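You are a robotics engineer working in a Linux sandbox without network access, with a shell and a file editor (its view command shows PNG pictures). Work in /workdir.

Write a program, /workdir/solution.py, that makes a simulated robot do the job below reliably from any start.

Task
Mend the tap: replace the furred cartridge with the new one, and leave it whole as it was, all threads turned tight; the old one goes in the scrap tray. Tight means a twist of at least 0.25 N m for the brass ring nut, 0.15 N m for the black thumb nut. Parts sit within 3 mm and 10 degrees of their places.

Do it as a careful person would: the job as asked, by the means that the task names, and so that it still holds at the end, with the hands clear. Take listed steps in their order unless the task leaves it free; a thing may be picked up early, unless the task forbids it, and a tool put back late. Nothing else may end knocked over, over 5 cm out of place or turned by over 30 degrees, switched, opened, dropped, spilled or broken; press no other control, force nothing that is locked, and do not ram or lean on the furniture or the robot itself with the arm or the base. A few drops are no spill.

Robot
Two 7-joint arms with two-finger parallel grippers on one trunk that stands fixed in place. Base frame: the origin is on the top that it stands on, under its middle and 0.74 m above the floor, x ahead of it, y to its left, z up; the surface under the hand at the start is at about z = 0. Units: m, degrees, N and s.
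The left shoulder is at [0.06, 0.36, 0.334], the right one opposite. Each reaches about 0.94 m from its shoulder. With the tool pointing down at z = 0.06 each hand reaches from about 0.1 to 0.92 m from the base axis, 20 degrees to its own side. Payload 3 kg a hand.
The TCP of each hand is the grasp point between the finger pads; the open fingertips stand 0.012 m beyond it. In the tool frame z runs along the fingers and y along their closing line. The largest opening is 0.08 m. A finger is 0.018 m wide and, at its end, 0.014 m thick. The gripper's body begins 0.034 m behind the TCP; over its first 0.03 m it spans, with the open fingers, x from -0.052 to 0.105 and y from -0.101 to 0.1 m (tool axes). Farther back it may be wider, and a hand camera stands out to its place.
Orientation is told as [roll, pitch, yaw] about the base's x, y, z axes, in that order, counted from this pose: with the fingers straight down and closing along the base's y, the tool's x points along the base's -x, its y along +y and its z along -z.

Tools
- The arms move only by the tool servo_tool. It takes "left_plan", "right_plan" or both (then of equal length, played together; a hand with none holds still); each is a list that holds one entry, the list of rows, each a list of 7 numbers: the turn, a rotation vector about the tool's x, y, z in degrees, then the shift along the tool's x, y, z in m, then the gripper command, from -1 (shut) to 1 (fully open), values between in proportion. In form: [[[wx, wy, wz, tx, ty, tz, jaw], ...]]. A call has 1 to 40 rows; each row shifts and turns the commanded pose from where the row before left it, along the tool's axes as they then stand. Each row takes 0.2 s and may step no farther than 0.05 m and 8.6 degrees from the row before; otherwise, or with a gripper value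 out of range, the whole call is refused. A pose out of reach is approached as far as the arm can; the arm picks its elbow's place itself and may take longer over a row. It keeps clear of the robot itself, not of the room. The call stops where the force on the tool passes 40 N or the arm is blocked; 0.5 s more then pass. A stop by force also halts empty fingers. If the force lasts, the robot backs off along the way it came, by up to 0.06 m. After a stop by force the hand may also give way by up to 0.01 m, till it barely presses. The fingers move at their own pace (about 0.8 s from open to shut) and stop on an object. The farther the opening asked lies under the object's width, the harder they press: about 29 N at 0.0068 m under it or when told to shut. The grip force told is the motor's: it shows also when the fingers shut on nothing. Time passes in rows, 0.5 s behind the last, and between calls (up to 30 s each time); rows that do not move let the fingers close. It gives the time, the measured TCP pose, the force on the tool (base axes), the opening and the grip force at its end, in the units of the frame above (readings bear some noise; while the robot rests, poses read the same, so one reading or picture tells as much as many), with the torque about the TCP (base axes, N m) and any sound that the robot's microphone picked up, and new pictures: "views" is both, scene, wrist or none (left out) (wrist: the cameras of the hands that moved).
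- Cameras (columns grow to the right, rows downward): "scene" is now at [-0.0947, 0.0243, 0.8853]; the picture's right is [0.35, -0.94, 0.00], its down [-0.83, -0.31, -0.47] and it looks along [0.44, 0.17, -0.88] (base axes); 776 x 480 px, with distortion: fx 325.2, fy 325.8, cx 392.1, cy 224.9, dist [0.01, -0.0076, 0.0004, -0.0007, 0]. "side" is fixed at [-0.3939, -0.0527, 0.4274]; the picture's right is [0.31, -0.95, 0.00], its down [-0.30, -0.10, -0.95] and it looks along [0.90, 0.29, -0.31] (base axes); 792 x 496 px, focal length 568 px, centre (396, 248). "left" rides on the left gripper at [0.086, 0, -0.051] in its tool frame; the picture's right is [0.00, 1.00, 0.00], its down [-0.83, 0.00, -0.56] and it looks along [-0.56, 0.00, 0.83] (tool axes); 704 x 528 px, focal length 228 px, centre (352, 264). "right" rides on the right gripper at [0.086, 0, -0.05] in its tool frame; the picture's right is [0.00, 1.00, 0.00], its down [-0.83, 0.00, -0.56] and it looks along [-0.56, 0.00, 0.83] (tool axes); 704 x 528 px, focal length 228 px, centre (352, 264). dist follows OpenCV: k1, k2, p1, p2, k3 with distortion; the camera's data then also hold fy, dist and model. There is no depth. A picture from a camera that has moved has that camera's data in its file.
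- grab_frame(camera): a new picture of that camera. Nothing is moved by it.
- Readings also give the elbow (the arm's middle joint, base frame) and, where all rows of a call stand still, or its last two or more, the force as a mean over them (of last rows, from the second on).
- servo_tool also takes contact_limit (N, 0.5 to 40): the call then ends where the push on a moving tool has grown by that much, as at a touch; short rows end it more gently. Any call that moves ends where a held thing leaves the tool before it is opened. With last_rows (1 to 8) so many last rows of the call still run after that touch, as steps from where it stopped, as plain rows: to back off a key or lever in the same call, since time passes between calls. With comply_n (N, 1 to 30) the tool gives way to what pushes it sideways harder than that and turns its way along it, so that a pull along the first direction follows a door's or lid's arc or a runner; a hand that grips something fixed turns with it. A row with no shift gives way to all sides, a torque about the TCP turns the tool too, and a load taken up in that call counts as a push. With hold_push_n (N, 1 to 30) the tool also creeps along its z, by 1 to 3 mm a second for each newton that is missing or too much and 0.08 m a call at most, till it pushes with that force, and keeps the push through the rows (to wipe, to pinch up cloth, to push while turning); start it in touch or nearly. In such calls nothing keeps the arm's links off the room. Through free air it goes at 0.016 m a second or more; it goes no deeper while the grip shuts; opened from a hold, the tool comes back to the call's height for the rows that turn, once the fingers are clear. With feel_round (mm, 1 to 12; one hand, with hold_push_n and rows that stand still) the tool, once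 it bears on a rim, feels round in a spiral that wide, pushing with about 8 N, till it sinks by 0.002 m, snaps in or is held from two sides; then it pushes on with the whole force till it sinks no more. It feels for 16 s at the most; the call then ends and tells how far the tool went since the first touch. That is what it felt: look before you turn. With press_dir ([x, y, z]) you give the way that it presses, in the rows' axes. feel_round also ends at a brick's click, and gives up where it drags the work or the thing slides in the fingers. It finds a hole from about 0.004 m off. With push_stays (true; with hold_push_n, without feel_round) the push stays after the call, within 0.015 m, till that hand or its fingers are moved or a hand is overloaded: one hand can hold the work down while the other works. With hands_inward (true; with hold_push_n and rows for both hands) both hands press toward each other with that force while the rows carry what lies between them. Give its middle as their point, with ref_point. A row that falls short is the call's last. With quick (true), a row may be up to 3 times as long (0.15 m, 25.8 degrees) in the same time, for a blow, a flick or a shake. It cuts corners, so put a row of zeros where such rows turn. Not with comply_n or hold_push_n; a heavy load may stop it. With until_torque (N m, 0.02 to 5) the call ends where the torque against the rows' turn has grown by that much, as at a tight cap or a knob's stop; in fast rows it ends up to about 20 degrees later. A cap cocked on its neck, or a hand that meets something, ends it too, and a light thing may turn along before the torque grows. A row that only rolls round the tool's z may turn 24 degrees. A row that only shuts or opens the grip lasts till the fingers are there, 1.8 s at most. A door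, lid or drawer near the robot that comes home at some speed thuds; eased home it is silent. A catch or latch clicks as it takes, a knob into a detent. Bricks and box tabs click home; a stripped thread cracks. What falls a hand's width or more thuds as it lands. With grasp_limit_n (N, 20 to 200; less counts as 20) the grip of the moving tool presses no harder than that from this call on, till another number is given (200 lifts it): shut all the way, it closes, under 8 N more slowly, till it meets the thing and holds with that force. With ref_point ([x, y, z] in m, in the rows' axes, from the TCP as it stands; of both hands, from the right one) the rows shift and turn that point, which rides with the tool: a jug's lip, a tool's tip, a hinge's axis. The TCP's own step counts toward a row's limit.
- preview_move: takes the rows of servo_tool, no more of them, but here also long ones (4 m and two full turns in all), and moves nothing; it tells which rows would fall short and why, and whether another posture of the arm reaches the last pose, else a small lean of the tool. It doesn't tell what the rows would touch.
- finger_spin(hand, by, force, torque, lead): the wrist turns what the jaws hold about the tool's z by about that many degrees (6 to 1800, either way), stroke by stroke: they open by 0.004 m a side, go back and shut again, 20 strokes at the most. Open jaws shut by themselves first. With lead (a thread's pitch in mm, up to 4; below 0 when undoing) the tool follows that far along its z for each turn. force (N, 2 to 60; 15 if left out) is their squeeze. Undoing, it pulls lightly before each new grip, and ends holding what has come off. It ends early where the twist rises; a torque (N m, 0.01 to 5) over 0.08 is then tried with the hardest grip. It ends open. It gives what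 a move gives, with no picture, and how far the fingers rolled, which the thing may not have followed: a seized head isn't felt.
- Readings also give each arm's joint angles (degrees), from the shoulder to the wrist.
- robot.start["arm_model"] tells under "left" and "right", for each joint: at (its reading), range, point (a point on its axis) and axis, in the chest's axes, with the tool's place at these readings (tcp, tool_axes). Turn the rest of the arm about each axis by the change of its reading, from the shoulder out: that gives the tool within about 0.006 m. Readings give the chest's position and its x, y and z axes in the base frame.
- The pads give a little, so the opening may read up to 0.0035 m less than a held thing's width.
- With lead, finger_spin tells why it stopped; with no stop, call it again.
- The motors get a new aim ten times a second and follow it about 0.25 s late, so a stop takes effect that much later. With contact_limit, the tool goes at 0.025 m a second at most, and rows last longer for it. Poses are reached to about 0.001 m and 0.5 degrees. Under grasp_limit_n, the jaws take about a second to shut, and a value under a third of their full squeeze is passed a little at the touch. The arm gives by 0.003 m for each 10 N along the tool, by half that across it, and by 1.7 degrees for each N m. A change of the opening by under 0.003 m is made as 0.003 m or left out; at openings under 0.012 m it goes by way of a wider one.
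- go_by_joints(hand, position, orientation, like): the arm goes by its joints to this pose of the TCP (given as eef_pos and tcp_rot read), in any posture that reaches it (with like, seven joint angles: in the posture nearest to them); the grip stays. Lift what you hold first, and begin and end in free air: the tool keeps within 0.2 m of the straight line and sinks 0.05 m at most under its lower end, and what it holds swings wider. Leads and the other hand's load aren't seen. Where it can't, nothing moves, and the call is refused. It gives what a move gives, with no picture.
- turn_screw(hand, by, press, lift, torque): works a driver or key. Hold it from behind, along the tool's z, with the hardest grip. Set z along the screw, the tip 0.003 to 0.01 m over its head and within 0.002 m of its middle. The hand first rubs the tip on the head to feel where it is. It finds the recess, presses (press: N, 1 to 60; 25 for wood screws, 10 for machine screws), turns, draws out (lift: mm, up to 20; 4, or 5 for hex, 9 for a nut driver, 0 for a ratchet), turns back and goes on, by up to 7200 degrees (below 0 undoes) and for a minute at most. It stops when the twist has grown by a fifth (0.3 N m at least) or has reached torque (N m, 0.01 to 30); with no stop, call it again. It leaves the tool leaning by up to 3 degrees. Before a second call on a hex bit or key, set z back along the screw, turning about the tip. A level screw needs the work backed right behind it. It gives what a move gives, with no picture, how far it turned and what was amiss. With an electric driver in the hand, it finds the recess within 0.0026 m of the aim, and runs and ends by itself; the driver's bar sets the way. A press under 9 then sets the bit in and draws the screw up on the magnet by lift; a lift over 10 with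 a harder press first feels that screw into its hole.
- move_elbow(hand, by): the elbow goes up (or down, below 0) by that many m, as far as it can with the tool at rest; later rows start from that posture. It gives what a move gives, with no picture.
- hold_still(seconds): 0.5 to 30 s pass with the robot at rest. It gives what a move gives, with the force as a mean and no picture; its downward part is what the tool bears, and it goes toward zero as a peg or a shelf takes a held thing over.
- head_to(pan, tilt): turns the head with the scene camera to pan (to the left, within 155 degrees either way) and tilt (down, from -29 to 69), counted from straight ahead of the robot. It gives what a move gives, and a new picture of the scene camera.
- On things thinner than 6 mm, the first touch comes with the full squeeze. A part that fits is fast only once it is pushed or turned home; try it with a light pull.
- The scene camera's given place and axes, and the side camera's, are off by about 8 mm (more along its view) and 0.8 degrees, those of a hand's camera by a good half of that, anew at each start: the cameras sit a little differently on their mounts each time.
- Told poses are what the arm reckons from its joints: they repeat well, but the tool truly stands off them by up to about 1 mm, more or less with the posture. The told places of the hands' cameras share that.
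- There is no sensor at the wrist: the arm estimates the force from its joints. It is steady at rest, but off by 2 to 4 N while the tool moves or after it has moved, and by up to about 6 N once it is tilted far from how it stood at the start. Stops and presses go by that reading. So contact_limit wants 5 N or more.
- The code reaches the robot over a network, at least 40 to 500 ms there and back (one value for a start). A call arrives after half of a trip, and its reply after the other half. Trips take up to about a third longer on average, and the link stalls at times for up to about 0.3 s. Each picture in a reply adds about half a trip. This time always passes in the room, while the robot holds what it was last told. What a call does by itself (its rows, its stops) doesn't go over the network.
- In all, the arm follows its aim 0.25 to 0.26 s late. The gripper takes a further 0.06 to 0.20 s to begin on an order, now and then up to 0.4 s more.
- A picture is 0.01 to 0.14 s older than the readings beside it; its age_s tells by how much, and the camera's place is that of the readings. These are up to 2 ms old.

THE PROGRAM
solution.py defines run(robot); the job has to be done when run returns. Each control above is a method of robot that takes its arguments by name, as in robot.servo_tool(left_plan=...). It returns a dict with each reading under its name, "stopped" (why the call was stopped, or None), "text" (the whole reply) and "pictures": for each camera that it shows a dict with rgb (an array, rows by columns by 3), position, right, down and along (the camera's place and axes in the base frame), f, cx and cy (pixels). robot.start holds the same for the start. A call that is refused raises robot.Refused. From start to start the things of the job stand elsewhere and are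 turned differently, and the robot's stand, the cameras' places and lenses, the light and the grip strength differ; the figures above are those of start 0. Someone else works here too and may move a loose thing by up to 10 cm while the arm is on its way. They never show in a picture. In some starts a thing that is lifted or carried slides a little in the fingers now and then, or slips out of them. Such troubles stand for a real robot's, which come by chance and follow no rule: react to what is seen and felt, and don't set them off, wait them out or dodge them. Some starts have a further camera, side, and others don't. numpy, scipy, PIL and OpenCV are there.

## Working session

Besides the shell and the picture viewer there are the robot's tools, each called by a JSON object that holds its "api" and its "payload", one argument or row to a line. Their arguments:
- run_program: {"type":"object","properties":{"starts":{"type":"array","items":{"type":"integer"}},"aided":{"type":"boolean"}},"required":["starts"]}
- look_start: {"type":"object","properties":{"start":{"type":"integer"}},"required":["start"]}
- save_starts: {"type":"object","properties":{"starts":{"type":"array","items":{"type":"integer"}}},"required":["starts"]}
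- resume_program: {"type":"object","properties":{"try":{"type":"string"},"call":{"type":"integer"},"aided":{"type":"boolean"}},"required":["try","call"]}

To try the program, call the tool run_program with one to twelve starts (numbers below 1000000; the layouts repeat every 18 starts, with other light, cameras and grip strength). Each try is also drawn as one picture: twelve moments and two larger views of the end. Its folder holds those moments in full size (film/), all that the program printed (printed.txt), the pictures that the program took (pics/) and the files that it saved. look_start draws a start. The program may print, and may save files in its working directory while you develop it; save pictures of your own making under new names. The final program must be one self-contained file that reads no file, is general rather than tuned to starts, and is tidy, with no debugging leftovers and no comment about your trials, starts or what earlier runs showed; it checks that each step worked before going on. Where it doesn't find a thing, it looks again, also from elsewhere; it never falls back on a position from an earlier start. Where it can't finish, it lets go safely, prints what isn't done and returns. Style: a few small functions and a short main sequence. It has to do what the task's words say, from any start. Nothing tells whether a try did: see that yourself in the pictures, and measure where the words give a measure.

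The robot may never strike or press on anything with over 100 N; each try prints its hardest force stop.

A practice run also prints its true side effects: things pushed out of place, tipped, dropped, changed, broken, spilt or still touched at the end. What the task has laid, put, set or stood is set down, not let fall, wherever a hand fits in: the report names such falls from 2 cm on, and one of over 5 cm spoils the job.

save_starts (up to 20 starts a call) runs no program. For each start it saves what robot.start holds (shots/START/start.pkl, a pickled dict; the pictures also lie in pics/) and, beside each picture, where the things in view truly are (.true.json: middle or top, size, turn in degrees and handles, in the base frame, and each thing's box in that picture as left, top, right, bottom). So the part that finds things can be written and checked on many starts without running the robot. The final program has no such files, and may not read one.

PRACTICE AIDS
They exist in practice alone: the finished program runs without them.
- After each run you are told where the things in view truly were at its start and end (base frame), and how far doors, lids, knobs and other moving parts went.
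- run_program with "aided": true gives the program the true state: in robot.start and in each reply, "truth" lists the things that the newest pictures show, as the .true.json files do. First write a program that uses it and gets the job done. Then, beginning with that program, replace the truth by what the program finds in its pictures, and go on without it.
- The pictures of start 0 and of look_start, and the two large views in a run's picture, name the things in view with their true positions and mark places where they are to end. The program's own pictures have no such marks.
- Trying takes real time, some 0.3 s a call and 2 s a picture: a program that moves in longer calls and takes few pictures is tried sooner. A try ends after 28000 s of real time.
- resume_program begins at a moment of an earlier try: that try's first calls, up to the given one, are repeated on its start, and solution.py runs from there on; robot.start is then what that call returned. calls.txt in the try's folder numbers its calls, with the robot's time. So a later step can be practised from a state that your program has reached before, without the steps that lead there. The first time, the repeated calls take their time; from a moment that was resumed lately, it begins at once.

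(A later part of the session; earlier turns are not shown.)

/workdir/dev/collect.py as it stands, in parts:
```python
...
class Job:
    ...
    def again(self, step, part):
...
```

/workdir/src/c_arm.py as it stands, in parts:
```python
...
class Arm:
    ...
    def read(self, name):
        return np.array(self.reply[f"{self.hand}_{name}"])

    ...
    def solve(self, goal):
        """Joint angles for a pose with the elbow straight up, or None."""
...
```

View /tmp/a.png

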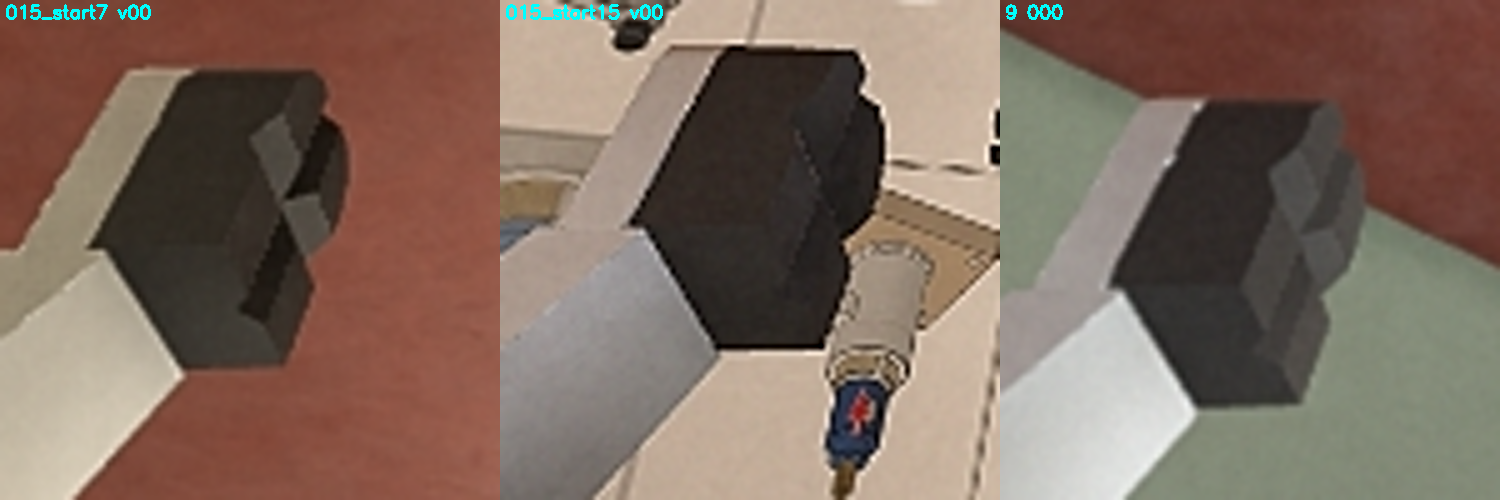

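```bash
cd /workdir && mkdir -p old && cp src/*.py old/ && cat > src/a_geometry.py <<'E'
"""Mend the tap: strip it, swap the cartridge and build it up again."""
import cv2
import numpy as np
from numpy.linalg import inv, norm
from scipy.spatial import ConvexHull, KDTree
from scipy.spatial.transform import Rotation

DOWN = np.diag([-1.0, 1.0, -1.0, 1.0])


class Retry(Exception):
    """A step went wrong in a way that another go may mend."""


class GiveUp(Exception):
    """The job can't be finished."""


# ---------------------------------------------------------------- geometry

def twist(shift, turn=(0, 0, 0)):
    result = np.eye(4)
    result[:3, :3] = cv2.Rodrigues(np.asarray(turn, float))[0]
    result[:3, 3] = shift
    return result


def pose(at=(0, 0, 0), yaw=0.0, pitch=0.0, roll=0.0):
    result = twist(at)
    result[:3, :3] = Rotation.from_euler("xyz", [roll, pitch, yaw], degrees=True).as_matrix()
    return result


def turn_of(transform):
    return Rotation.from_matrix(transform[:3, :3]).as_rotvec()


def apply(transform, points):
    return points @ transform[:3, :3].T + transform[:3, 3]


def raised(transform, by):
    return twist((0, 0, by)) @ transform


def heading(vector):
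    return np.degrees(np.arctan2(vector[1], vector[0]))


def tilt(transform):
    return np.degrees(np.arccos(transform[2, 2].clip(-1, 1)))


def apart(a, b):
    return norm(a[:3, 3] - b[:3, 3])


def between(start, goal, share):
    step = inv(start) @ goal
    return start @ twist(step[:3, 3] * share, turn_of(step) * share)


def grid(middle, radius, step):
    """Points on the table within a circle."""
    ticks = np.arange(-int(radius / step), int(radius / step) + 1) * step
    points = np.stack(np.meshgrid(ticks, ticks, [0.0]), -1).reshape(-1, 3)
    return points[norm(points, axis=1) <= radius] + [middle[0], middle[1], 0]


def box_distance(points, low, high):
    """How near the points come to a box."""
    return norm(np.maximum(np.maximum(low - points, points - high), 0), axis=1).min(initial=1.0)


class Solid:
    """A convex piece of a thing, with sample points on its edges and faces."""

    def __init__(self, corners_mm, colour=""):
        self.corners, self.colour = np.array(corners_mm, float) / 1000, colour
        hull = ConvexHull(self.corners)
        normals = hull.equations[:, :3]
        spacing = max(0.002, np.ptp(self.corners, axis=0).max() / 50)
        edges, skin = [], []
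        for face, (triangle, neighbours) in enumerate(zip(hull.simplices, hull.neighbors)):
            for opposite, other in enumerate(neighbours):
                if other > face and normals[face] @ normals[other] < 0.9999:
                    a, b = self.corners[np.delete(triangle, opposite)]
                    count = max(1, round(norm(b - a) / spacing))
                    along = (b - a) / count * np.sign(np.cross(normals[face], normals[other]) @ (b - a))
                    edges += [[a + (b - a) * (k + 0.5) / count, along, normals[face], normals[other]]
                              for k in range(count)]
            a, b, c = self.corners[triangle]
            count = int(max(norm(b - a), norm(c - a)) / spacing / 2) + 1
            skin += [a + ((b - a) * i + (c - a) * j) / count for i in range(count + 1) for j in range(count + 1 - i)]
        self.planes = np.unique(hull.equations.round(7), axis=0)
        self.edges, self.skin = np.array(edges), np.array(skin)

    def hides(self, eye, points):
        room = -(self.planes[:, :3] @ eye + self.planes[:, 3]) - 0.0003
        rate = (points - eye) @ self.planes[:, :3].T + 1e-12
        return np.where(rate < 0, room / rate, 0).max(1) < np.where(rate > 0, room / rate, 1).min(1).clip(max=1)


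def lathe(profile, colour=""):
    angles = np.radians(np.arange(0, 360, 10))
    return Solid([(r * np.cos(a), r * np.sin(a), z) for r, z in profile for a in angles], colour)


def hole(radius, z):
    """The rim of a hole, as a disc too thin to hide anything."""
    return lathe([(radius, z - 0.1), (radius, z + 0.1)])


def block(xs, ys, zs, colour=""):
    return Solid([(x, y, z) for x in xs for y in ys for z in zs], colour)
E
cat > src/b_things.py <<'E'


# ------------------------------------------------------------------ things

class Thing:
    """A rigid thing. Its origin is the middle of its foot; its first solid has its main colour.

    rests: the (pitch, roll) angles that it may lie at; yaws: the headings that look different.
    """

    def __init__(self, name, solids, rests=((0, 0),), yaws=range(0, 360, 15)):
        self.name, self.solids, self.pose = name, solids, None
        self.edges = np.concatenate([solid.edges for solid in solids])
        self.colours = np.concatenate([[solid.colour] * len(solid.edges) for solid in solids])
        skin = np.concatenate([solid.skin for solid in solids])
        self.low, self.high = skin.min(0), skin.max(0)
        self.points = skin[np.unique(np.round(skin / 0.005), axis=0, return_index=True)[1]]
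        self.size = norm(self.high - self.low)
        self.corners = np.concatenate([solid.corners for solid in solids])
        self.rests = [self.resting(pose(yaw=yaw, pitch=pitch) @ pose(yaw=spin))
                      for pitch, spin in rests for yaw in (range(0, 360, 15) if pitch % 180 else yaws)]

    def resting(self, where):
        """The pose raised or lowered so that the thing just touches the table."""
        return raised(where, -apply(where, self.corners)[:, 2].min())


class Part(Thing):
    """A part of the tap.

    seat: height of its foot on the tap; hold: height of the TCP over its foot;
    width: what the jaws take; sides: tool headings that fit it (any, if it is round).
    """

    def __init__(self, name, solids, rests, seat, hold, width, sides=(), pitch=0.0, torque=0.0):
        super().__init__(name, solids, rests, range(0, 360, 15) if sides else [0])
        self.seat, self.hold, self.width, self.sides = seat, hold, width, sides
        self.pitch, self.torque = pitch, torque


def cartridge(name, body, stem):
    solids = [lathe([(17.5, 0), (17.5, 34.6)], body), lathe([(12, 34.6), (12, 46.5)], body),
              block((-2.5, 2.5), (-20.3, -16), (12, 28), "beige"),
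              block((-4.5, 4.5), (-4.5, 4.5), (46.5, 66.8), stem), lathe([(2.9, 66.8), (2.9, 78.6)], stem)]
    rests = [(0, 0)] + [(90, spin) for spin in range(0, 360, 30)]
    return Part(name, solids, rests, seat=0.078, hold=0.063, width=0.009, sides=(90, 0, 180, 270))


def fingers(gap):
    """The pads and what carries them, in the tool's frame."""
    pads = [block((-9, 9), (side * (500 * gap + 0.7), side * (500 * gap + 9.4)), (-4.6, 10.4)) for side in (1, -1)]
    links = [Solid([(x, side * (500 * gap + y), z) for x in (-10, 10) for y, z in outline])
             for outline in ([(9.4, 10.4), (15, 10.4), (9.4, -4.6), (15, -4.6)], [(9, -4.6), (20, -4.6), (12, -40), (28, -40)])
             for side in (1, -1)]
    return pads, links + [block((-26, 26), (-101, 101), (-100, -36))]


class Scene:
    def __init__(self, shoulders):
        screws = [Solid(hole(4, 18.8).corners * 1000 + (x, y, 0)) for x in (-48, 48) for y in (-38, 38)]
        self.tap = Thing("tap", [block((-60, 60), (-50, 50), (0, 18), "wood"), lathe([(27.7, 18), (27.7, 98)]),
                                 block((0, 140), (-12.7, 12.7), (50, 62.5), "chrome"),
                                 lathe([(19.5, 98), (19.5, 109)])] + screws)
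        rim = [(x * (50 + 10 * np.cos(a)), y * (40 + 10 * np.sin(a)), z) for a in np.radians([0, 22, 45, 68, 90])
               for x in (1, -1) for y in (1, -1) for z in (0, 29)]
        self.tray = Thing("scrap tray", [Solid(rim, "yellow")], yaws=range(0, 180, 15))
        self.leaflet = Thing("leaflet", [Solid([(x, y, z) for x in (-210, 210) for y, z in ((-96, 0), (38, 265), (96, 0))],
                                               "white")], yaws=range(0, 360, 10))
        disc = [(0, 0), (180, 0), (90, 0)]
        self.knob = Part("black thumb nut", [lathe([(12.2, 0), (12.2, 14), (8, 16), (2, 17)], "black")],
                         disc, seat=0.150, hold=0.0145, width=0.024, pitch=1.0, torque=0.3)
        self.lever = Part("mixer lever", [lathe([(19, 0), (19, 17.8), (16, 21)], "chrome"),
                                          block((0, 79.5), (-7.6, 7.6), (8.5, 15.8), "chrome"),
                                          hole(3.4, 21), block((-4.8, 4.8), (-4.8, 4.8), (-0.1, 0.1))],
                          [(0, 0), (180, 0), (90, 82), (90, -82)], seat=0.129, hold=0.014, width=0.038, sides=(180, 0))
        self.cover = Part("chrome cover", [lathe([(27.7, 0), (27.7, 23.8), (24, 27.8)], "chrome"),
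                                           hole(12.8, 27.8), hole(25.5, 0)], disc, seat=0.098, hold=0.0265, width=0.055)
        self.ring = Part("brass ring nut", [lathe([(24.2, 0), (24.2, 16.2)], "brass"), hole(12.8, 16.6), hole(20.5, 0)],
                         disc, seat=0.102, hold=0.017, width=0.048, pitch=1.5, torque=0.45)
        self.old = cartridge("furred cartridge", "beige", "")
        self.new = cartridge("new cartridge", "blue", "brass")
        self.parts = [self.knob, self.lever, self.cover, self.ring, self.old, self.new]
        self.things = [self.tap, self.tray, self.leaflet] + self.parts + self.robot_bodies(shoulders)

    @staticmethod
    def robot_bodies(shoulders):
        mast = Thing("mast", [block((-100, 85), (-45, 45), (0, 130)),
                              Solid([(x - 0.17 * z, y, z) for x in (-15, 45) for y in (-25, 25) for z in (100, 700)])])
        mast.pose = pose()
        bases = [Thing("base", [lathe([(85, 0), (65, 250)]), lathe([(120, 265), (120, 400)])]) for _ in shoulders]
        for base, shoulder in zip(bases, shoulders):
            base.pose = pose((*shoulder[:2], 0))
        return [mast] + bases

    def whole_tap(self):
        """The tap with its three outer parts, as one thing."""
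        return Thing("tap", self.tap.solids + [Solid((solid.corners + (0, 0, part.seat)) * 1000, solid.colour)
                                               for part in self.parts[:3] for solid in part.solids])

    def seat(self, part, turn=0.0):
        return self.tap.pose @ pose((0, 0, part.seat), turn)

    def on_tap(self, part):
        at = part.pose[:3, 3] - self.tap.pose[:3, 3]
        return norm(at[:2]) < 0.025 and at[2] > 0.06

    def placed(self):
        return [thing for thing in self.things if thing.pose is not None]

    def obstacles(self, without=None):
        return np.concatenate([apply(thing.pose, thing.points) for thing in self.placed() if thing is not without])
E
cat > src/c_sight.py <<'E'


# ------------------------------------------------------------------- sight

# Middle and spread of log(red / green), log(blue / green) and log(green), counted from the table's.
COLOURS = {"table": ((-0.03, 0.01, 0.0), (0.16, 0.1, 0.7)), "wood": ((-0.27, -0.14, 0.35), (0.13, 0.11, 0.6)),
           "yellow": ((-0.32, -0.7, 0.6), (0.2, 0.35, 0.7)), "blue": ((-0.8, 0.48, -0.1), (0.4, 0.28, 1.2)),
           "white": ((-0.47, 0.07, 0.95), (0.17, 0.14, 0.6)), "black": ((-0.47, 0.09, -0.5), (0.22, 0.17, 0.8)),
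           "chrome": ((-0.47, 0.07, 0.6), (0.2, 0.17, 1.0)), "brass": ((-0.15, -0.6, 0.2), (0.35, 0.28, 1.3)),
           "beige": ((-0.38, -0.06, 0.6), (0.17, 0.14, 0.9))}
FLAT = (0.02, 0.02, 0, 0, 0, 0.2)
FREE = (0.006, 0.006, 0.004, 0.1, 0.1, 0.2)
FIXED = (0,) * 6


def sample(image, pixels):
    """The image's values at pixels given as rows by columns by 2."""
    return cv2.remap(image, pixels.astype(np.float32), None, cv2.INTER_LINEAR)


class View:
    """A picture, its camera, and the screens: (thing, solids, pose) of what may stand before others."""

    def __init__(self, picture, mount=np.eye(4), screens=()):
        self.told = np.eye(4)
        self.told[:3] = np.transpose([picture[key] for key in ("right", "down", "along", "position")])
        self.pose, self.screens, self.maps = self.told @ mount, list(screens), {}
        self.focal = np.array([picture["f"], picture.get("fy", picture["f"])])
        self.centre = np.array([picture["cx"], picture["cy"]]) - 0.5
        self.shades = cv2.GaussianBlur(np.log(picture["rgb"].astype(np.float32) + 12), (0, 0), 0.7)
        tones = self.shades @ np.float32([[1, 0, 0], [-1, -1, 1], [0, 1, 0]])
        red = tones[::4, ::4][tones[::4, ::4, :2].sum(2) > 0.22]
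        self.tones = tones - np.median(np.r_[red, [(0.55, -0.19, 4.3)] * 200], axis=0).astype(np.float32)

    def project(self, points):
        local = apply(inv(self.pose), points)
        return local[..., :2] / np.maximum(local[..., 2:], 0.001) * self.focal + self.centre

    def sees(self, points, thing=None):
        pixels = self.project(points)
        seen = ((pixels > 5) & (pixels < np.array(self.shades.shape[1::-1]) - 6)).all(1)
        for owner, solids, where in self.screens:
            if owner is not thing:
                eye, local = apply(inv(where), self.pose[:3, 3]), apply(inv(where), points)
                for solid in solids:
                    seen[seen] = ~solid.hides(eye, local[seen])
        return seen

    def likeness(self, colour, blur):
        """How much each pixel has that colour, and the slopes of that along columns and rows."""
        blur = 2 ** (round(2 * np.log2(max(blur, 1))) / 2)
        if (colour, blur) not in self.maps:
            middle, spread = np.float32(COLOURS[colour])
            like = cv2.GaussianBlur(np.exp(-(((self.tones - middle) / spread) ** 2).sum(2)), (0, 0), blur)
            self.maps[colour, blur] = np.dstack([like] + [slope * 2.5 * blur for slope in np.gradient(like)[::-1]])
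        return self.maps[colour, blur]

    def pixels_per_metre(self, point):
        return self.focal[0] / norm(point - self.pose[:3, 3])

    def outline(self, thing, where):
        """The edges that show: their places, their runs, their colours and the side that the colour is on."""
        eye = apply(inv(where), self.pose[:3, 3])
        places, runs, normals = thing.edges[:, 0], thing.edges[:, 1], thing.edges[:, 2:]
        facing = np.einsum("efk,ek->ef", normals, eye - places) > 0
        crease = np.einsum("ek,ek->e", normals[:, 0], normals[:, 1]) < 0.85
        shown = (facing[:, 0] != facing[:, 1]) | (facing[:, 0] & crease)
        for solid in thing.solids:
            shown[shown] = ~solid.hides(eye, places[shown])
        shown[shown] = self.sees(apply(where, places[shown]), thing)
        # Chrome shows its own colour only on faces that mirror the ceiling.
        coloured = facing & ((thing.colours != "chrome")[:, None] | (normals @ where[2, :3] > 0.5))
        side = (coloured[:, 0] * 1.0 - coloured[:, 1]) * (thing.colours != "")
        return apply(where, places[shown]), runs[shown] @ where[:3, :3].T, thing.colours[shown], side[shown]

    def colour_steps(self, outline, shifts, blur):
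        """How far the colour drops across an outline, summed along it for each shift; and its length."""
        places, runs, colours, side = outline
        steps, length = np.zeros(len(shifts)), 0.0
        for colour in np.unique(colours[side != 0]):
            some = (colours == colour) & (side != 0)
            across = (self.project(places[some] + runs[some]) - self.project(places[some]))[:, ::-1] * [1, -1]
            slopes = sample(self.likeness(colour, blur), self.project(places[some] + shifts[:, None]))[..., 1:]
            steps += np.einsum("sek,ek->s", slopes, across * side[some, None])
            length += norm(across, axis=1).sum()
        return steps, length

    def match(self, outline, reach):
        """For each point of an outline: the way across it, the offset to an edge that way, and its weight."""
        pixels = self.project(outline[0])
        along = self.project(outline[0] + outline[1]) - pixels
        length = norm(along, axis=1)
        along /= length[:, None] + 1e-9
        across = along[:, ::-1] * [1, -1]
        offsets = np.arange(-reach - 1, reach + 1.1, 0.5)
        shades = sum(sample(self.shades, (pixels + k * along)[:, None] + offsets[:, None] * across[:, None])
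                     for k in (-1, 0, 1)) / 3
        slope = norm(shades[:, 2:] - shades[:, :-2], axis=2)
        before, here, after, offsets = slope[:, :-2], slope[:, 1:-1], slope[:, 2:], offsets[2:-2]
        merit = ((here >= before) & (here > after)) * np.minimum(here, 0.25) * np.exp(-(offsets / reach) ** 2)
        best = np.arange(len(pixels)), merit.argmax(1)
        nudge = (before - after)[best] / np.minimum((before - 2 * here + after)[best], -1e-6)
        weight = (merit[best] > 0) * (here[best] / 0.12 - 0.2).clip(0, 1)
        return across, offsets[best[1]] + 0.25 * nudge.clip(-1, 1), weight, length


def fit(thing, start, views, leeway, mount_leeway=FIXED, axes=np.eye(4), reaches=(8, 5, 3, 2, 2)):
    """Shift and turn a pose, within the leeway along the axes, till the outline lies on the pictures' edges.

    With mount_leeway the views' cameras are corrected too.
    """
    spread, change = np.r_[leeway, mount_leeway] + 1e-9, np.zeros(12)
    cameras, frame = [view.pose for view in views], twist(start[:3, 3] - axes[:3, 3]) @ axes
    where = start
    for reach in reaches:
        rows = [np.zeros((0, 14))]
        for view in views:
            outline = view.outline(thing, where)
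            if len(outline[0]):
                across, offset, weight, length = view.match(outline, reach)
                local = apply(inv(view.pose), outline[0])
                pull = np.c_[across, -(across * local[:, :2]).sum(1) / local[:, 2]] * view.focal[0] / local[:, 2:]
                framed = pull @ view.pose[:3, :3].T @ frame[:3, :3]
                arms = apply(inv(frame), outline[0]) - change[:3]
                rows.append(np.c_[framed, np.cross(arms, framed), -pull, -np.cross(local, pull),
                                  offset, weight * length.clip(max=3) / 3])
        rows = np.concatenate(rows)
        rates, offset, weight, step = rows[:, :12] * spread, rows[:, 12], rows[:, 13], np.zeros(12)
        for _ in range(5):
            trust = weight / (1 + ((offset - rates @ step) * 4 / reach) ** 2) * 0.4
            step = np.linalg.solve((rates.T * trust) @ rates + np.eye(12), (rates.T * trust) @ offset - change / spread)
        change += step * spread
        where = frame @ twist(change[:3], change[3:6]) @ inv(frame) @ start
        for view, camera in zip(views, cameras):
            view.pose = camera @ twist(change[6:9], change[9:])
    return where


def evidence(thing, where, views):
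    """How much speaks for a pose, in pixels of outline, and which share of the outline is found."""
    found = total = 0.0
    for view in views:
        outline = view.outline(thing, where)
        if len(outline[0]):
            _, offset, weight, length = view.match(outline, 2)
            steps, coloured = view.colour_steps(outline, np.zeros((1, 3)), 1.4)
            found += (weight * np.exp(-offset ** 2) * length).sum() + 1.3 * steps[0]
            total += length.sum() + coloured
    return found - 0.3 * total, found / (total + 10)


def guesses(thing, views, places, step):
    """Poses at which the thing's colours show, for a thing that rests on one of the places."""
    middles, hints = places + (0, 0, min(thing.high[2] / 2, thing.size / 4)), np.zeros(len(places))
    for view in views:
        like = view.likeness(thing.solids[0].colour, 1.5 * step * view.pixels_per_metre(places.mean(0)))
        pixels = view.project(middles).round().astype(int).clip(0, np.array(like.shape[1::-1]) - 1)
        hint = like[pixels[:, 1], pixels[:, 0], 0]
        hint[hint > 0.05] *= view.sees(middles[hint > 0.05], thing)
        hints += hint * (hint > 0.05)
    found = []
    for _ in range(5):
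        lead, distances = places[hints.argmax()], norm(places - places[hints.argmax()], axis=1)
        near = places[distances < 0.55 * thing.size]
        for rest in thing.rests if hints.max() > 0 else []:
            score = np.zeros(len(near))
            for view in views:
                outline = [column[::2] for column in view.outline(thing, twist(lead) @ rest)]
                steps, length = view.colour_steps(outline, near - lead, 0.7 * step * view.pixels_per_metre(lead))
                score += (steps - 0.15 * length) / view.pixels_per_metre(lead)
            found.append((score.max(), twist(near[score.argmax()]) @ rest))
        hints[distances < 0.5 * thing.size] = 0
    return [where for _, where in sorted(found, key=lambda guess: -guess[0])]


def likeliest(thing, starts, views, leeway, **options):
    """The best of the poses fitted from these starts, and the share of its outline that is found."""
    fits = [fit(thing, start, views, leeway, **options) for start in starts]
    scores = [evidence(thing, where, views) for where in fits]
    return max(((score, where, share) for where, (score, share) in zip(fits, scores)),
               key=lambda result: result[0], default=(0, None, 0))[1:]
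E
cat > dev/v.py <<'E'
"""Offline helpers on top of the production modules."""
import sys,glob,json,pickle,time,os
for f in ('a_geometry','b_things','c_sight'): exec(compile(open(f'/workdir/src/{f}.py').read(),f,'exec'))
NAMES={'cartridge':'new cartridge'}
CENTRE={'new cartridge':(0,-.0015,0),'furred cartridge':(0,-.0015,0),'mixer lever':(.0305,0,0)}
def true_pose(t):
    n=NAMES.get(t['name'],t['name']); return pose((*t['centre'][:2],max(0,t['foot_top_z'][0])),t['yaw'])@twist(-np.array(CENTRE.get(n,(0,0,0))))
def load(f):
    f=f[:-4] if f.endswith('.png') else f
    d=json.load(open(f+'.json')); d['rgb']=cv2.imread(f+'.png')[:,:,::-1].copy(); d['file']=f; return d
def start(n):
    s=pickle.load(open(f'/workdir/shots/{n}/start.pkl','rb')); T={}
    for c in s['pictures']:
        for t in json.load(open(f'/workdir/shots/{n}/pics/000_{c}.true.json'))['things']: T[NAMES.get(t['name'],t['name'])]=t
    return s,T
def err(a,b):
    d=inv(b)@a; return (np.r_[a[:3,3]-b[:3,3]]*1000).round(1).tolist(), np.degrees(turn_of(d)).round(1).tolist()
def draw(view,items,sc=3,box=None,pad=12):
    im=cv2.resize((np.exp(view.shades)-12).clip(0,255).astype(np.uint8)[:,:,::-1],None,fx=sc,fy=sc,interpolation=cv2.INTER_CUBIC); allp=[]
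    for k,(thing,T) in enumerate(items):
        uv=view.project(view.outline(thing,T)[0]); allp.append(uv)
        for u in uv: cv2.circle(im,tuple(np.round(((u+0.5)*sc-0.5)*16).astype(int)),13,[(0,255,0),(255,255,0),(0,255,255)][k%3],-1,cv2.LINE_AA,4)
    if box is None:
        uv=np.concatenate(allp); box=[*np.maximum(uv.min(0)-pad,0),*(uv.max(0)+pad)] if len(uv) else (0,0,50,50)
    x0,y0,x1,y1=[int(v*sc) for v in box]
    return im[y0:y1,x0:x1]
def sheet(ims,cols,out='/tmp/a.png'):
    h=max(i.shape[0] for i in ims);w=max(i.shape[1] for i in ims)
    ims=[cv2.copyMakeBorder(i,0,h-i.shape[0],0,w-i.shape[1],0) for i in ims]
    while len(ims)%cols: ims.append(ims[0]*0)
    cv2.imwrite(out,np.vstack([np.hstack(ims[i:i+cols]) for i in range(0,len(ims),cols)]))
SH=[np.array([.06,.36,.334]),np.array([.06,-.36,.334])]
E
cat > /tmp/o.py <<'E'
exec(open('/workdir/dev/v.py').read())
t=time.time(); S=Scene(SH); W=S.whole_tap(); print('build',time.time()-t,[(x.name,len(x.edges),len(x.points)) for x in S.things])
for n in range(18):
    s,T=start(n); t=time.time(); out=[]
    v=View(s['pictures']['scene'],screens=[(x,x.solids,x.pose) for x in S.things[-3:]])
    for thing,name in ((S.leaflet,'leaflet'),(S.tray,'scrap tray'),(W,'black thumb nut'),(S.new,'new cartridge')):
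        step=max(.003,thing.size/20); rests=thing.rests
        if thing is S.new: thing.rests=rests[:1]
        g=guesses(thing,[v],grid((.4,0),.65,step),step); thing.rests=rests
        w,q=likeliest(thing,g[:4],[v],FLAT); P=true_pose(T[name]); P[2,3]=0
        if w is None: out.append('none'); continue
        e=err(w,P); out.append('%4.0f %4.0f %4.0f q%.2f |'%(*e[0][:2],e[1][2],q)); v.screens.append((thing,thing.solids,w))
    print(n,*out,round(time.time()-t,1))
E
python /tmp/o.py
```

```text
build 1.8492083549499512 [('tap', 2992, 2606), ('scrap tray', 604, 1482), ('leaflet', 330, 3093), ('black thumb nut', 576, 82), ('mixer lever', 936, 354), ('chrome cover', 1044, 414), ('brass ring nut', 720, 274), ('furred cartridge', 1452, 355), ('new cartridge', 1452, 355), ('mast', 676, 4658), ('base', 3276, 9870), ('base', 3276, 9870)]Traceback (most recent call last):
  File "/tmp/o.py", line 10, in <module>
    w,q=likeliest(thing,g[:4],[v],FLAT); P=true_pose(T[name]); P[2,3]=0
                                                     ~^^^^^^
KeyError: 'scrap tray'
```

```bash
cd /workdir && sed -i "s/    return s,T/    T['scrap tray']=dict(T['mixer scrap'],name='scrap tray',centre=T['mixer scrap']['top'],foot_top_z=[0,.03]); return s,T/" dev/v.py && python /tmp/o.py | tail -18
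```

```text
0   -3   -4    1 q0.55 |   -2   -9 -179 q0.72 |   -8   -7    2 q0.64 |  -11   -8 -160 q0.52 | 3.7
1   21   -2    0 q0.52 |   21   -2 -180 q0.78 |   22    2    1 q0.55 |   23    6  -67 q0.50 | 3.2
2   -2   -1   -0 q0.52 |    1   -1 -180 q0.77 |   -2   -2    1 q0.59 |   -3   -2  -94 q0.45 | 3.5
3   10   -0    0 q0.43 |    8   -2 -179 q0.77 |    1    2    2 q0.60 |    3    4   18 q0.55 | 3.7
4 -458 -645   78 q0.23 |   18   14 -180 q0.72 |   15   17    2 q0.58 |   15   16  -32 q0.48 | 3.3
5 -719 -514  -20 q0.50 |    9    7  180 q0.68 |    6    6    1 q0.59 |    8    5   47 q0.48 | 3.2
6   10   -1   -0 q0.51 |   17   -6 -179 q0.81 |   11   -4    1 q0.66 |    9   -4 -126 q0.53 | 3.4
7  -20    1    0 q0.42 |  -14    0 -180 q0.65 |  -18   -2    1 q0.63 | -416 -486   -7 q0.37 | 3.2
8   -5    3   -1 q0.46 |   -7    7  179 q0.70 |   -6    5    0 q0.66 |   -3    5  -13 q0.60 | 3.3
9   12   -3   -0 q0.52 |    5    2  180 q0.70 |    3    1    1 q0.57 |    3    0  -41 q0.47 | 3.4
10   -9    5   -1 q0.41 |   -4   -2 -180 q0.85 |   -7    1    1 q0.64 |   -8   -1   53 q0.53 | 3.6
11    0   -4   -0 q0.53 |    1   -2 -180 q0.79 |    1   -1    1 q0.60 |    1    1  -27 q0.51 | 3.2
12   -7    3   -1 q0.45 |   -3    4 -180 q0.70 |   -5    4    1 q0.60 |   -6    5  157 q0.50 | 3.2
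13   20   16    1 q0.54 |   26    8 -180 q0.74 |   18   10    2 q0.65 |   16   10  -70 q0.50 | 3.4
14   -1   -2   -0 q0.48 |    1   -1 -180 q0.73 |    0   -1    1 q0.61 |   -0   -1   96 q0.55 | 3.2
15   14    6   -0 q0.53 |   13    7 -180 q0.75 |   12    6    1 q0.67 |   13    5  -14 q0.54 | 3.3
16    8   -5    0 q0.51 |   10   -7 -180 q0.74 |    8   -5    2 q0.62 |    6   -6  -53 q0.51 | 3.2
17   11    0   -0 q0.44 |    6    5  179 q0.69 |   13    8    0 q0.62 |   18   12 -174 q0.53 | 3.2
```

```bash
cd /workdir && cat >> dev/v.py <<'E'
def hand_view(d,mount,S=None,load=None):
    T=np.array(d['tool']); pads,rest=fingers(d['gap'])
    return View(d,mount,[('hand',pads+rest,T)]+([(x,x.solids,x.pose) for x in S.placed()] if S else []))
def pads_mount(d):
    T=np.array(d['tool']); pads,rest=fingers(d['gap']); v=View(d,screens=[('hand',rest,T)]); P=Thing('pads',pads)
    fit(P,T,[v],FIXED,(.003,)*3+(.006,)*3,reaches=(12,8,5,3,2,2)); return inv(v.told)@v.pose, evidence(P,T,[v])[1], v, P
def show(m): return (m[:3,3]*1000).round(1).tolist(), np.degrees(turn_of(m)).round(2).tolist()
E
cat > /tmp/o.py <<'E'
exec(open('/workdir/dev/v.py').read())
S=Scene(SH); W=S.whole_tap(); ims=[]; M={}
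for s in (7,4,15,0,12,14,1,2,3,6,8,17):
    F=sorted(glob.glob(f'runs/015_start{s}/v00[1-7]_tap.png')); D=[load(f) for f in F]
    if not D: continue
    st,T=start(s); P=true_pose(T['black thumb nut']); P[2,3]=0
    ms=[pads_mount(d) for d in D]
    print(s,len(D),'pads',show(ms[0][0]),'sd',np.std([np.r_[show(m[0])] for m in ms],0).round(2),round(ms[0][1],2))
    V=[hand_view(d,ms[0][0]) for d in D]
    w=fit(W,P@pose((.002,.002,0),2),V,FLAT); print('    tap, mount fixed',err(w,P),round(evidence(W,w,V)[1],2))
    w=fit(W,w,V,FLAT,(.001,)*3+(.004,)*3); m=inv(V[0].told)@V[0].pose; print('    tap, mount free ',err(w,P),round(evidence(W,w,V)[1],2),show(m)); M[s]=m,w
    if s in(7,15): ims.append(draw(ms[0][2],[(ms[0][3],np.array(D[0]['tool']))],3))
pickle.dump(M,open('/tmp/mounts2.pkl','wb'))
sheet(ims,1)
E
python /tmp/o.py
```

```text
7 7 pads ([1.8, -0.8, -1.8], [-0.02, 0.06, 0.05]) sd [0.17 0.12 0.16 0.02 0.03 0.03] 0.58
    tap, mount fixed ([0.0, 0.5, -0.0], [-0.0, 0.0, 0.8]) 0.5
    tap, mount free  ([0.0, 0.5, -0.0], [-0.0, 0.0, 0.1]) 0.61 ([1.4, -0.3, -0.3], [-0.1, 0.11, 0.14])
4 7 pads ([0.8, -3.2, -3.0], [-0.01, -0.02, -0.04]) sd [0.16 0.15 0.15 0.01 0.04 0.04] 0.56
    tap, mount fixed ([-0.5, 0.3, -0.0], [-0.0, -0.0, 0.7]) 0.51
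    tap, mount free  ([-0.3, 0.4, -0.0], [-0.0, -0.0, 0.1]) 0.61 ([1.1, -2.5, -1.6], [-0.01, -0.04, -0.08])
15 3 pads ([-1.4, -0.4, 1.1], [-0.03, -0.15, -0.13]) sd [0.14 0.14 0.21 0.   0.03 0.04] 0.7
    tap, mount fixed ([1.5, -1.4, 0.0], [-0.0, 0.0, 0.3]) 0.48
    tap, mount free  ([0.3, -0.1, 0.0], [-0.0, -0.0, 0.6]) 0.64 ([-1.3, 0.6, 1.6], [-0.17, -0.37, -0.27])
0 7 pads ([-0.9, 1.6, -1.0], [-0.07, -0.06, -0.09]) sd [0.24 0.24 0.19 0.01 0.03 0.05] 0.53
    tap, mount fixed ([0.3, 0.5, -0.0], [0.0, 0.0, 0.0]) 0.5
    tap, mount free  ([0.2, 0.5, -0.0], [-0.0, 0.0, -0.0]) 0.58 ([-0.6, 2.9, -0.1], [0.24, -0.25, -0.25])
12 7 pads ([1.1, -0.1, 1.6], [0.03, 0.01, -0.09]) sd [0.6  1.03 1.16 0.01 0.06 0.13] 0.29
    tap, mount fixed ([1.0, -2.2, -0.0], [0.0, 0.0, 1.1]) 0.19
    tap, mount free  ([1.5, -1.4, -0.0], [-0.0, 0.0, 0.4]) 0.26 ([1.2, -1.7, 1.8], [-0.7, -0.53, -0.47])
14 7 pads ([1.7, -2.5, 1.7], [0.05, -0.0, -0.14]) sd [0.18 0.17 0.06 0.01 0.02 0.03] 0.59
    tap, mount fixed ([-0.4, -0.1, -0.0], [-0.0, 0.0, 0.6]) 0.42
    tap, mount free  ([-0.3, 0.2, -0.0], [-0.0, 0.0, -0.2]) 0.63 ([1.5, -1.1, 2.7], [0.03, -0.0, -0.14])
1 7 pads ([-3.4, 1.0, -0.1], [-0.06, -0.16, -0.13]) sd [0.16 0.19 0.16 0.01 0.02 0.02] 0.61
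    tap, mount fixed ([-1.1, 0.2, -0.0], [-0.0, 0.0, 0.8]) 0.44
    tap, mount free  ([-1.1, 0.7, -0.0], [-0.0, 0.0, -0.2]) 0.63 ([-3.2, 3.0, 0.5], [0.21, -0.16, -0.14])
2 7 pads ([0.0, -0.0, 1.0], [0.02, 0.06, 0.12]) sd [0.38 0.58 1.12 0.03 0.07 0.09] 0.27
    tap, mount fixed ([-0.3, -2.0, 0.0], [-0.0, -0.0, 0.4]) 0.36
    tap, mount free  ([-0.1, 0.0, 0.0], [-0.0, -0.0, -0.2]) 0.56 ([0.6, 1.0, 5.7], [0.22, 0.47, 0.34])
3 3 pads ([1.6, 0.7, 3.2], [0.0, -0.04, -0.15]) sd [0.12 0.19 0.12 0.   0.01 0.  ] 0.39
    tap, mount fixed ([3.5, -0.2, 0.0], [0.0, -0.0, 0.1]) 0.34
    tap, mount free  ([0.7, 0.4, -0.0], [-0.0, -0.0, 0.2]) 0.63 ([3.5, -0.4, 0.9], [0.34, 0.22, -0.14])
6 3 pads ([-0.2, -0.7, -3.2], [0.01, -0.01, -0.05]) sd [0.09 0.77 1.16 0.02 0.03 0.05] 0.3
    tap, mount fixed ([0.8, 0.1, 0.0], [-0.0, -0.0, 1.1]) 0.46
    tap, mount free  ([0.4, -0.1, 0.0], [-0.0, -0.0, 0.6]) 0.6 ([0.2, -3.3, 0.1], [-0.04, -0.08, -0.12])
8 3 pads ([0.1, -2.4, -7.4], [-0.05, 0.12, 0.25]) sd [0.71 0.58 1.49 0.01 0.05 0.07] 0.51
    tap, mount fixed ([3.4, -0.7, -0.0], [0.0, -0.0, -0.5]) 0.4
    tap, mount free  ([0.9, -0.7, -0.0], [0.0, -0.0, -0.1]) 0.57 ([-0.3, -0.9, -6.9], [-0.16, 0.44, 0.51])
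17 3 pads ([-0.4, -0.8, -3.4], [-0.03, 0.01, -0.02]) sd [0.09 0.09 0.08 0.   0.03 0.03] 0.55
    tap, mount fixed ([-0.4, -0.6, -0.0], [-0.0, 0.0, 0.2]) 0.52
    tap, mount free  ([0.4, 0.0, -0.0], [-0.0, 0.0, -0.0]) 0.64 ([-0.6, 0.0, -2.8], [-0.12, 0.14, 0.09])
```

View /tmp/a.png

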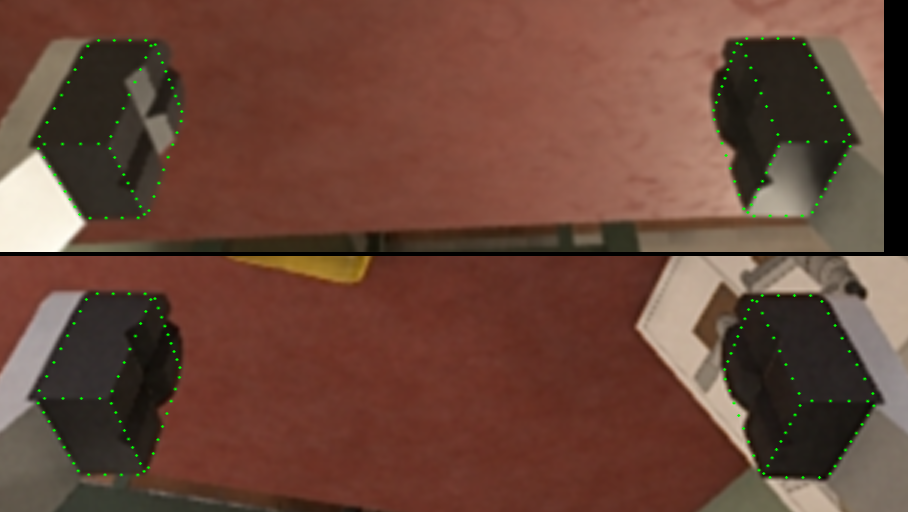

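```bash
cd /workdir && cat > /tmp/o.py <<'E'
exec(open('/workdir/dev/v.py').read())
S=Scene(SH); W=S.whole_tap(); ims=[]; M={}
rng=np.random.default_rng(0)
for s in (7,4,15,0,12,14,1,2,3,6,8,17):
    F=sorted(glob.glob(f'runs/015_start{s}/v00[1-7]_tap.png')); D=[load(f) for f in F]
    st,T=start(s); P=true_pose(T['black thumb nut']); P[2,3]=0
    for k in range(2):
        t=time.time()
        V=[hand_view(d,twist(rng.normal(0,.002,3)*k,rng.normal(0,.003,3)*k)) for d in D]
        step=W.size/20
        g=guesses(W,V[:3],grid(P[:3,3]+rng.normal(0,.015,3),.06,step/2),step/2)
        w=fit(W,g[0],V,FLAT,(.003,)*3+(.005,)*3,reaches=(14,12,10,8,6,5,4,3,2,2)); m=inv(V[0].told)@V[0].pose
        print(s,len(D),err(g[0],P)[0][:2],err(w,P),round(evidence(W,w,V)[1],2),show(m),round(time.time()-t,1))
        if not k: M[s]=m,w
pickle.dump(M,open('/tmp/mounts2.pkl','wb'))
E
python /tmp/o.py
```

```text
7 7 [-0.7, -2.2] ([0.0, 0.5, -0.0], [-0.0, 0.0, 0.1]) 0.61 ([1.3, -0.3, -0.1], [-0.08, 0.15, 0.11]) 2.8
7 7 [-1.5, -4.3] ([0.3, 1.4, -0.0], [-0.0, -0.0, 0.5]) 0.49 ([3.9, 3.8, 2.4], [0.48, -0.06, -0.28]) 2.7
4 7 [-1.6, -1.1] ([-0.3, 0.4, 0.0], [-0.0, 0.0, 0.1]) 0.61 ([1.1, -2.5, -1.4], [0.02, -0.06, -0.05]) 2.6
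4 7 [1.5, -1.1] ([-1.6, 1.0, -0.0], [0.0, 0.0, 0.4]) 0.44 ([3.8, -0.3, -1.3], [-0.56, 0.14, -0.03]) 2.6
15 3 [-0.1, 1.8] ([0.3, -0.0, 0.0], [-0.0, -0.0, 0.5]) 0.64 ([-1.2, 0.6, 1.8], [-0.17, -0.39, -0.23]) 1.7
15 3 [-2.8, -1.2] ([0.4, -1.3, 0.0], [-0.0, 0.0, 0.5]) 0.55 ([-1.9, -3.4, 1.6], [-0.13, -0.46, -0.22]) 1.8
0 7 [-0.1, 4.5] ([0.2, 0.5, -0.0], [-0.0, 0.0, -0.1]) 0.58 ([-0.5, 3.0, 0.0], [0.28, -0.29, -0.19]) 2.5
0 7 [-0.8, 3.0] ([0.7, 3.2, -0.0], [-0.0, -0.0, 0.4]) 0.34 ([2.5, -6.3, -6.3], [-0.3, -0.51, -0.58]) 2.6
12 7 [-5.8, -0.7] ([0.0, 0.4, 0.0], [-0.0, 0.0, 0.4]) 0.63 ([-2.8, 3.9, 9.3], [0.44, -0.23, -0.09]) 2.7
12 7 [-0.3, 8.5] ([-0.4, 3.6, 0.0], [0.0, -0.0, 2.2]) 0.4 ([-0.4, 5.0, 9.4], [0.42, -0.13, -0.17]) 2.6
14 7 [2.3, -1.7] ([-0.3, 0.2, 0.0], [-0.0, 0.0, -0.3]) 0.63 ([1.6, -1.1, 2.8], [0.04, -0.04, -0.08]) 2.6
14 7 [0.0, 2.1] ([-0.6, 0.7, 0.0], [-0.0, -0.0, -0.1]) 0.48 ([2.3, 1.1, 2.3], [0.23, -0.08, 0.05]) 2.6
1 7 [-1.8, 3.9] ([-1.1, 0.7, -0.0], [-0.0, 0.0, -0.3]) 0.63 ([-3.1, 3.1, 0.6], [0.24, -0.19, -0.08]) 2.5
1 7 [-3.4, 6.0] ([-1.3, 1.1, -0.0], [-0.0, -0.0, -0.5]) 0.5 ([-1.4, -1.3, -4.2], [-0.17, -0.47, -0.03]) 2.5
2 7 [-3.4, -4.5] ([0.0, 0.4, 0.0], [-0.0, 0.0, -0.4]) 0.64 ([0.8, 1.6, 7.9], [0.39, 0.47, 0.29]) 2.5
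2 7 [-2.0, -2.3] ([-1.5, 0.1, 0.0], [-0.0, 0.0, -0.5]) 0.45 ([-2.3, -0.6, 7.0], [-0.05, 0.39, 0.44]) 2.6
3 3 [2.0, -0.1] ([0.6, 0.4, -0.0], [-0.0, -0.0, 0.1]) 0.64 ([4.1, -0.8, -0.9], [0.15, 0.08, -0.01]) 1.8
3 3 [8.4, 4.8] ([4.7, -0.9, 0.0], [-0.0, -0.0, 0.0]) 0.56 ([5.8, -1.5, -2.9], [0.17, 0.21, -0.03]) 1.8
6 3 [1.3, 0.7] ([0.3, -0.1, 0.0], [-0.0, -0.0, 0.4]) 0.62 ([0.2, -4.1, 2.7], [-0.02, -0.07, -0.05]) 1.7
6 3 [0.7, 5.1] ([-1.5, 1.3, 0.0], [-0.0, -0.0, 0.9]) 0.55 ([1.4, -5.6, 3.1], [0.15, -0.27, -0.36]) 1.8
8 3 [1.7, 2.7] ([0.5, -0.4, -0.0], [-0.0, -0.0, -0.2]) 0.6 ([-0.6, -2.0, -4.3], [-0.38, 0.57, 0.4]) 1.8
8 3 [4.7, -0.6] ([-0.6, 0.4, -0.0], [-0.0, -0.0, -0.1]) 0.55 ([1.6, -3.7, -2.7], [-0.43, 0.16, 0.09]) 1.7
17 3 [3.5, 1.5] ([0.4, 0.1, -0.0], [-0.0, 0.0, -0.0]) 0.64 ([-0.6, 0.3, -2.2], [-0.02, 0.15, 0.11]) 1.8
17 3 [-0.2, -0.9] ([2.5, -0.2, -0.0], [-0.0, -0.0, -0.3]) 0.56 ([-1.2, 2.0, -4.2], [-0.26, 0.05, 0.1]) 1.8
```

```bash
cd /workdir && python - <<'E'
s=open('src/c_sight.py').read()
a=s.index("    def colour_steps"); b=s.index("def fit(")
s=s[:a]+'''    def crossing(self, outline):
        """An outline's pixels, the way across it at each, and the length that each stands for."""
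        pixels = self.project(outline[0])
        along = self.project(outline[0] + outline[1]) - pixels
        length = norm(along, axis=1) + 1e-9
        return pixels, along[:, ::-1] * [1, -1] / length[:, None], length

    def colour_steps(self, outline, pixels, across, blur):
        """How far each outline point's colour drops across it, at a row of pixels for each point."""
        steps, colours, side = np.zeros(pixels.shape[:2]), outline[2], outline[3]
        for colour in np.unique(colours[side != 0]):
            some = colours == colour
            slopes = sample(self.likeness(colour, blur), pixels[some])[..., 1:]
            steps[some] = np.einsum("esk,ek->es", slopes, across[some] * side[some, None])
        return steps

    def match(self, outline, pixels, across, reach):
        """The offset from each point to an edge across it, and its weight. Far edges are told by colour."""
        offsets = np.arange(-reach - 1, reach + 1.1, 0.5)
        lines = pixels[:, None] + offsets[:, None] * across[:, None]
        if reach > 3:
            slope = 0.4 * self.colour_steps(outline, lines[:, 1:-1], across, reach / 6).clip(0)
        else:
            shades = sum(sample(self.shades, lines + k * across[:, None, ::-1] * [1, -1]) for k in (-1, 0, 1)) / 3
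            slope = norm(shades[:, 2:] - shades[:, :-2], axis=2)
        before, here, after, offsets = slope[:, :-2], slope[:, 1:-1], slope[:, 2:], offsets[2:-2]
        merit = ((here >= before) & (here > after)) * np.minimum(here, 0.25) * np.exp(-(offsets / reach) ** 2)
        best = np.arange(len(pixels)), merit.argmax(1)
        nudge = (before - after)[best] / np.minimum((before - 2 * here + after)[best], -1e-6)
        return offsets[best[1]] + 0.25 * nudge.clip(-1, 1), (merit[best] > 0) * (here[best] / 0.12 - 0.2).clip(0, 1)


'''+s[b:]
s=s.replace("""                across, offset, weight, length = view.match(outline, reach)
""","""                pixels, across, length = view.crossing(outline)
                offset, weight = view.match(outline, pixels, across, reach)
""")
s=s.replace("""            _, offset, weight, length = view.match(outline, 2)
            steps, coloured = view.colour_steps(outline, np.zeros((1, 3)), 1.4)
            found += (weight * np.exp(-offset ** 2) * length).sum() + 1.3 * steps[0]
            total += length.sum() + coloured
""","""            pixels, across, length = view.crossing(outline)
            offset, weight = view.match(outline, pixels, across, 2)
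            steps = view.colour_steps(outline, pixels[:, None], across, 1.4)[:, 0]
            found += (weight * np.exp(-offset ** 2) + 1.3 * steps) @ length
            total += (1 + abs(outline[3])) @ length
""")
s=s.replace("""                outline = [column[::2] for column in view.outline(thing, twist(lead) @ rest)]
                steps, length = view.colour_steps(outline, near - lead, 0.7 * step * view.pixels_per_metre(lead))
                score += (steps - 0.15 * length) / view.pixels_per_metre(lead)
""","""                outline, scale = view.outline(thing, twist(lead) @ rest), view.pixels_per_metre(lead)
                outline = [column[outline[3] != 0][::2] for column in outline]
                _, across, length = view.crossing(outline)
                pixels = view.project(outline[0][:, None] + near - lead)
                score += length @ (view.colour_steps(outline, pixels, across, 0.7 * step * scale) - 0.15) / scale
""")
s=s.replace("reaches=(8, 5, 3, 2, 2)","reaches=(12, 8, 5, 3, 2, 2)")
open('src/c_sight.py','w').write(s)
E
sed -i 's/reaches=(14,12,10,8,6,5,4,3,2,2)/reaches=(20,16,12,8,6,4,3,2,2)/; s/(.003,)\*3+(.005,)\*3/(.003,.003,.005)+(.005,)*3/' /tmp/o.py; python /tmp/o.py
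```

```text
7 7 [-0.7, -2.2] ([0.0, 0.5, -0.0], [-0.0, 0.0, 0.1]) 0.61 ([1.3, -0.3, -0.1], [-0.08, 0.15, 0.11]) 3.7
7 7 [-1.5, -4.3] ([0.1, 1.8, -0.0], [0.0, -0.0, 0.4]) 0.49 ([4.8, 4.0, 1.6], [0.46, -0.17, -0.33]) 3.2
4 7 [-1.6, -1.1] ([-0.3, 0.4, 0.0], [-0.0, 0.0, 0.1]) 0.61 ([1.1, -2.5, -1.4], [0.02, -0.06, -0.05]) 3.1
4 7 [1.5, -1.1] ([-1.6, 1.4, 0.0], [0.0, 0.0, 0.6]) 0.44 ([4.2, 0.0, -1.9], [-0.47, 0.06, -0.11]) 3.2
15 3 [-0.1, 1.8] ([0.3, -0.0, 0.0], [-0.0, -0.0, 0.5]) 0.64 ([-1.2, 0.6, 1.9], [-0.16, -0.39, -0.23]) 1.9
15 3 [-2.8, -1.2] ([-1.6, -0.3, -0.0], [0.0, -0.0, 0.5]) 0.53 ([-3.4, 1.8, 0.7], [0.51, -0.18, 0.02]) 1.9
0 7 [-0.1, 4.5] ([0.2, 0.5, -0.0], [-0.0, 0.0, -0.1]) 0.58 ([-0.5, 3.0, 0.0], [0.28, -0.29, -0.19]) 3.4
0 7 [-0.8, 3.0] ([1.8, 3.6, 0.0], [0.0, -0.0, 1.0]) 0.34 ([4.8, -2.3, -4.1], [0.2, -0.83, -0.95]) 3.2
12 7 [-5.8, -0.7] ([0.0, 0.4, 0.0], [-0.0, 0.0, 0.4]) 0.63 ([-2.8, 3.9, 9.4], [0.45, -0.23, -0.09]) 3.2
12 7 [-0.3, 8.5] ([-0.2, 2.5, -0.0], [0.0, -0.0, 1.7]) 0.39 ([0.3, 5.9, 8.2], [0.39, -0.27, -0.29]) 3.2
14 7 [2.3, -1.7] ([-0.3, 0.2, 0.0], [-0.0, 0.0, -0.3]) 0.63 ([1.6, -1.1, 2.8], [0.04, -0.04, -0.08]) 3.2
14 7 [0.0, 2.1] ([-0.6, 0.7, -0.0], [0.0, -0.0, -0.2]) 0.48 ([2.2, 1.9, 1.8], [0.42, -0.05, 0.07]) 3.2
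1 7 [-1.8, 3.9] ([-1.1, 0.7, -0.0], [-0.0, 0.0, -0.2]) 0.63 ([-3.1, 3.1, 0.6], [0.24, -0.19, -0.08]) 3.2
1 7 [-3.4, 6.0] ([-1.3, 0.9, -0.0], [-0.0, -0.0, -0.5]) 0.5 ([-1.5, -1.0, -3.8], [-0.1, -0.46, -0.01]) 3.2
2 7 [-3.4, -4.5] ([0.0, 0.4, 0.0], [-0.0, 0.0, -0.4]) 0.64 ([0.8, 1.6, 7.9], [0.39, 0.47, 0.29]) 3.2
2 7 [-2.0, -2.3] ([-0.7, 0.5, 0.0], [0.0, -0.0, -0.5]) 0.44 ([-3.5, -0.2, 5.8], [-0.24, 0.75, 0.72]) 3.2
3 3 [2.0, -0.1] ([0.6, 0.4, 0.0], [-0.0, -0.0, 0.1]) 0.64 ([4.1, -0.8, -0.9], [0.15, 0.08, -0.01]) 2.0
3 3 [8.4, 4.8] ([4.7, -1.2, 0.0], [-0.0, -0.0, 0.1]) 0.56 ([6.0, -1.4, -3.0], [0.23, 0.2, -0.05]) 2.0
6 3 [1.3, 0.7] ([0.3, -0.1, 0.0], [-0.0, -0.0, 0.4]) 0.62 ([0.2, -4.1, 2.9], [-0.01, -0.07, -0.05]) 2.0
6 3 [0.7, 5.1] ([-1.4, 1.3, 0.0], [-0.0, -0.0, 0.8]) 0.55 ([1.5, -5.8, 3.6], [0.11, -0.3, -0.39]) 2.1
8 3 [1.7, 2.7] ([0.6, -0.4, -0.0], [-0.0, -0.0, -0.2]) 0.61 ([-0.6, -2.0, -4.7], [-0.41, 0.57, 0.4]) 2.0
8 3 [4.7, -0.6] ([-0.7, 0.3, -0.0], [-0.0, -0.0, 0.0]) 0.55 ([1.4, -3.4, -3.5], [-0.42, 0.17, 0.1]) 2.0
17 3 [3.5, 1.5] ([0.4, 0.1, -0.0], [-0.0, 0.0, -0.0]) 0.64 ([-0.6, 0.3, -2.3], [-0.02, 0.15, 0.11]) 2.0
17 3 [-0.2, -0.9] ([2.3, -0.4, -0.0], [-0.0, -0.0, -0.3]) 0.56 ([-1.2, 2.4, -4.9], [-0.27, 0.06, 0.1]) 2.0
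```

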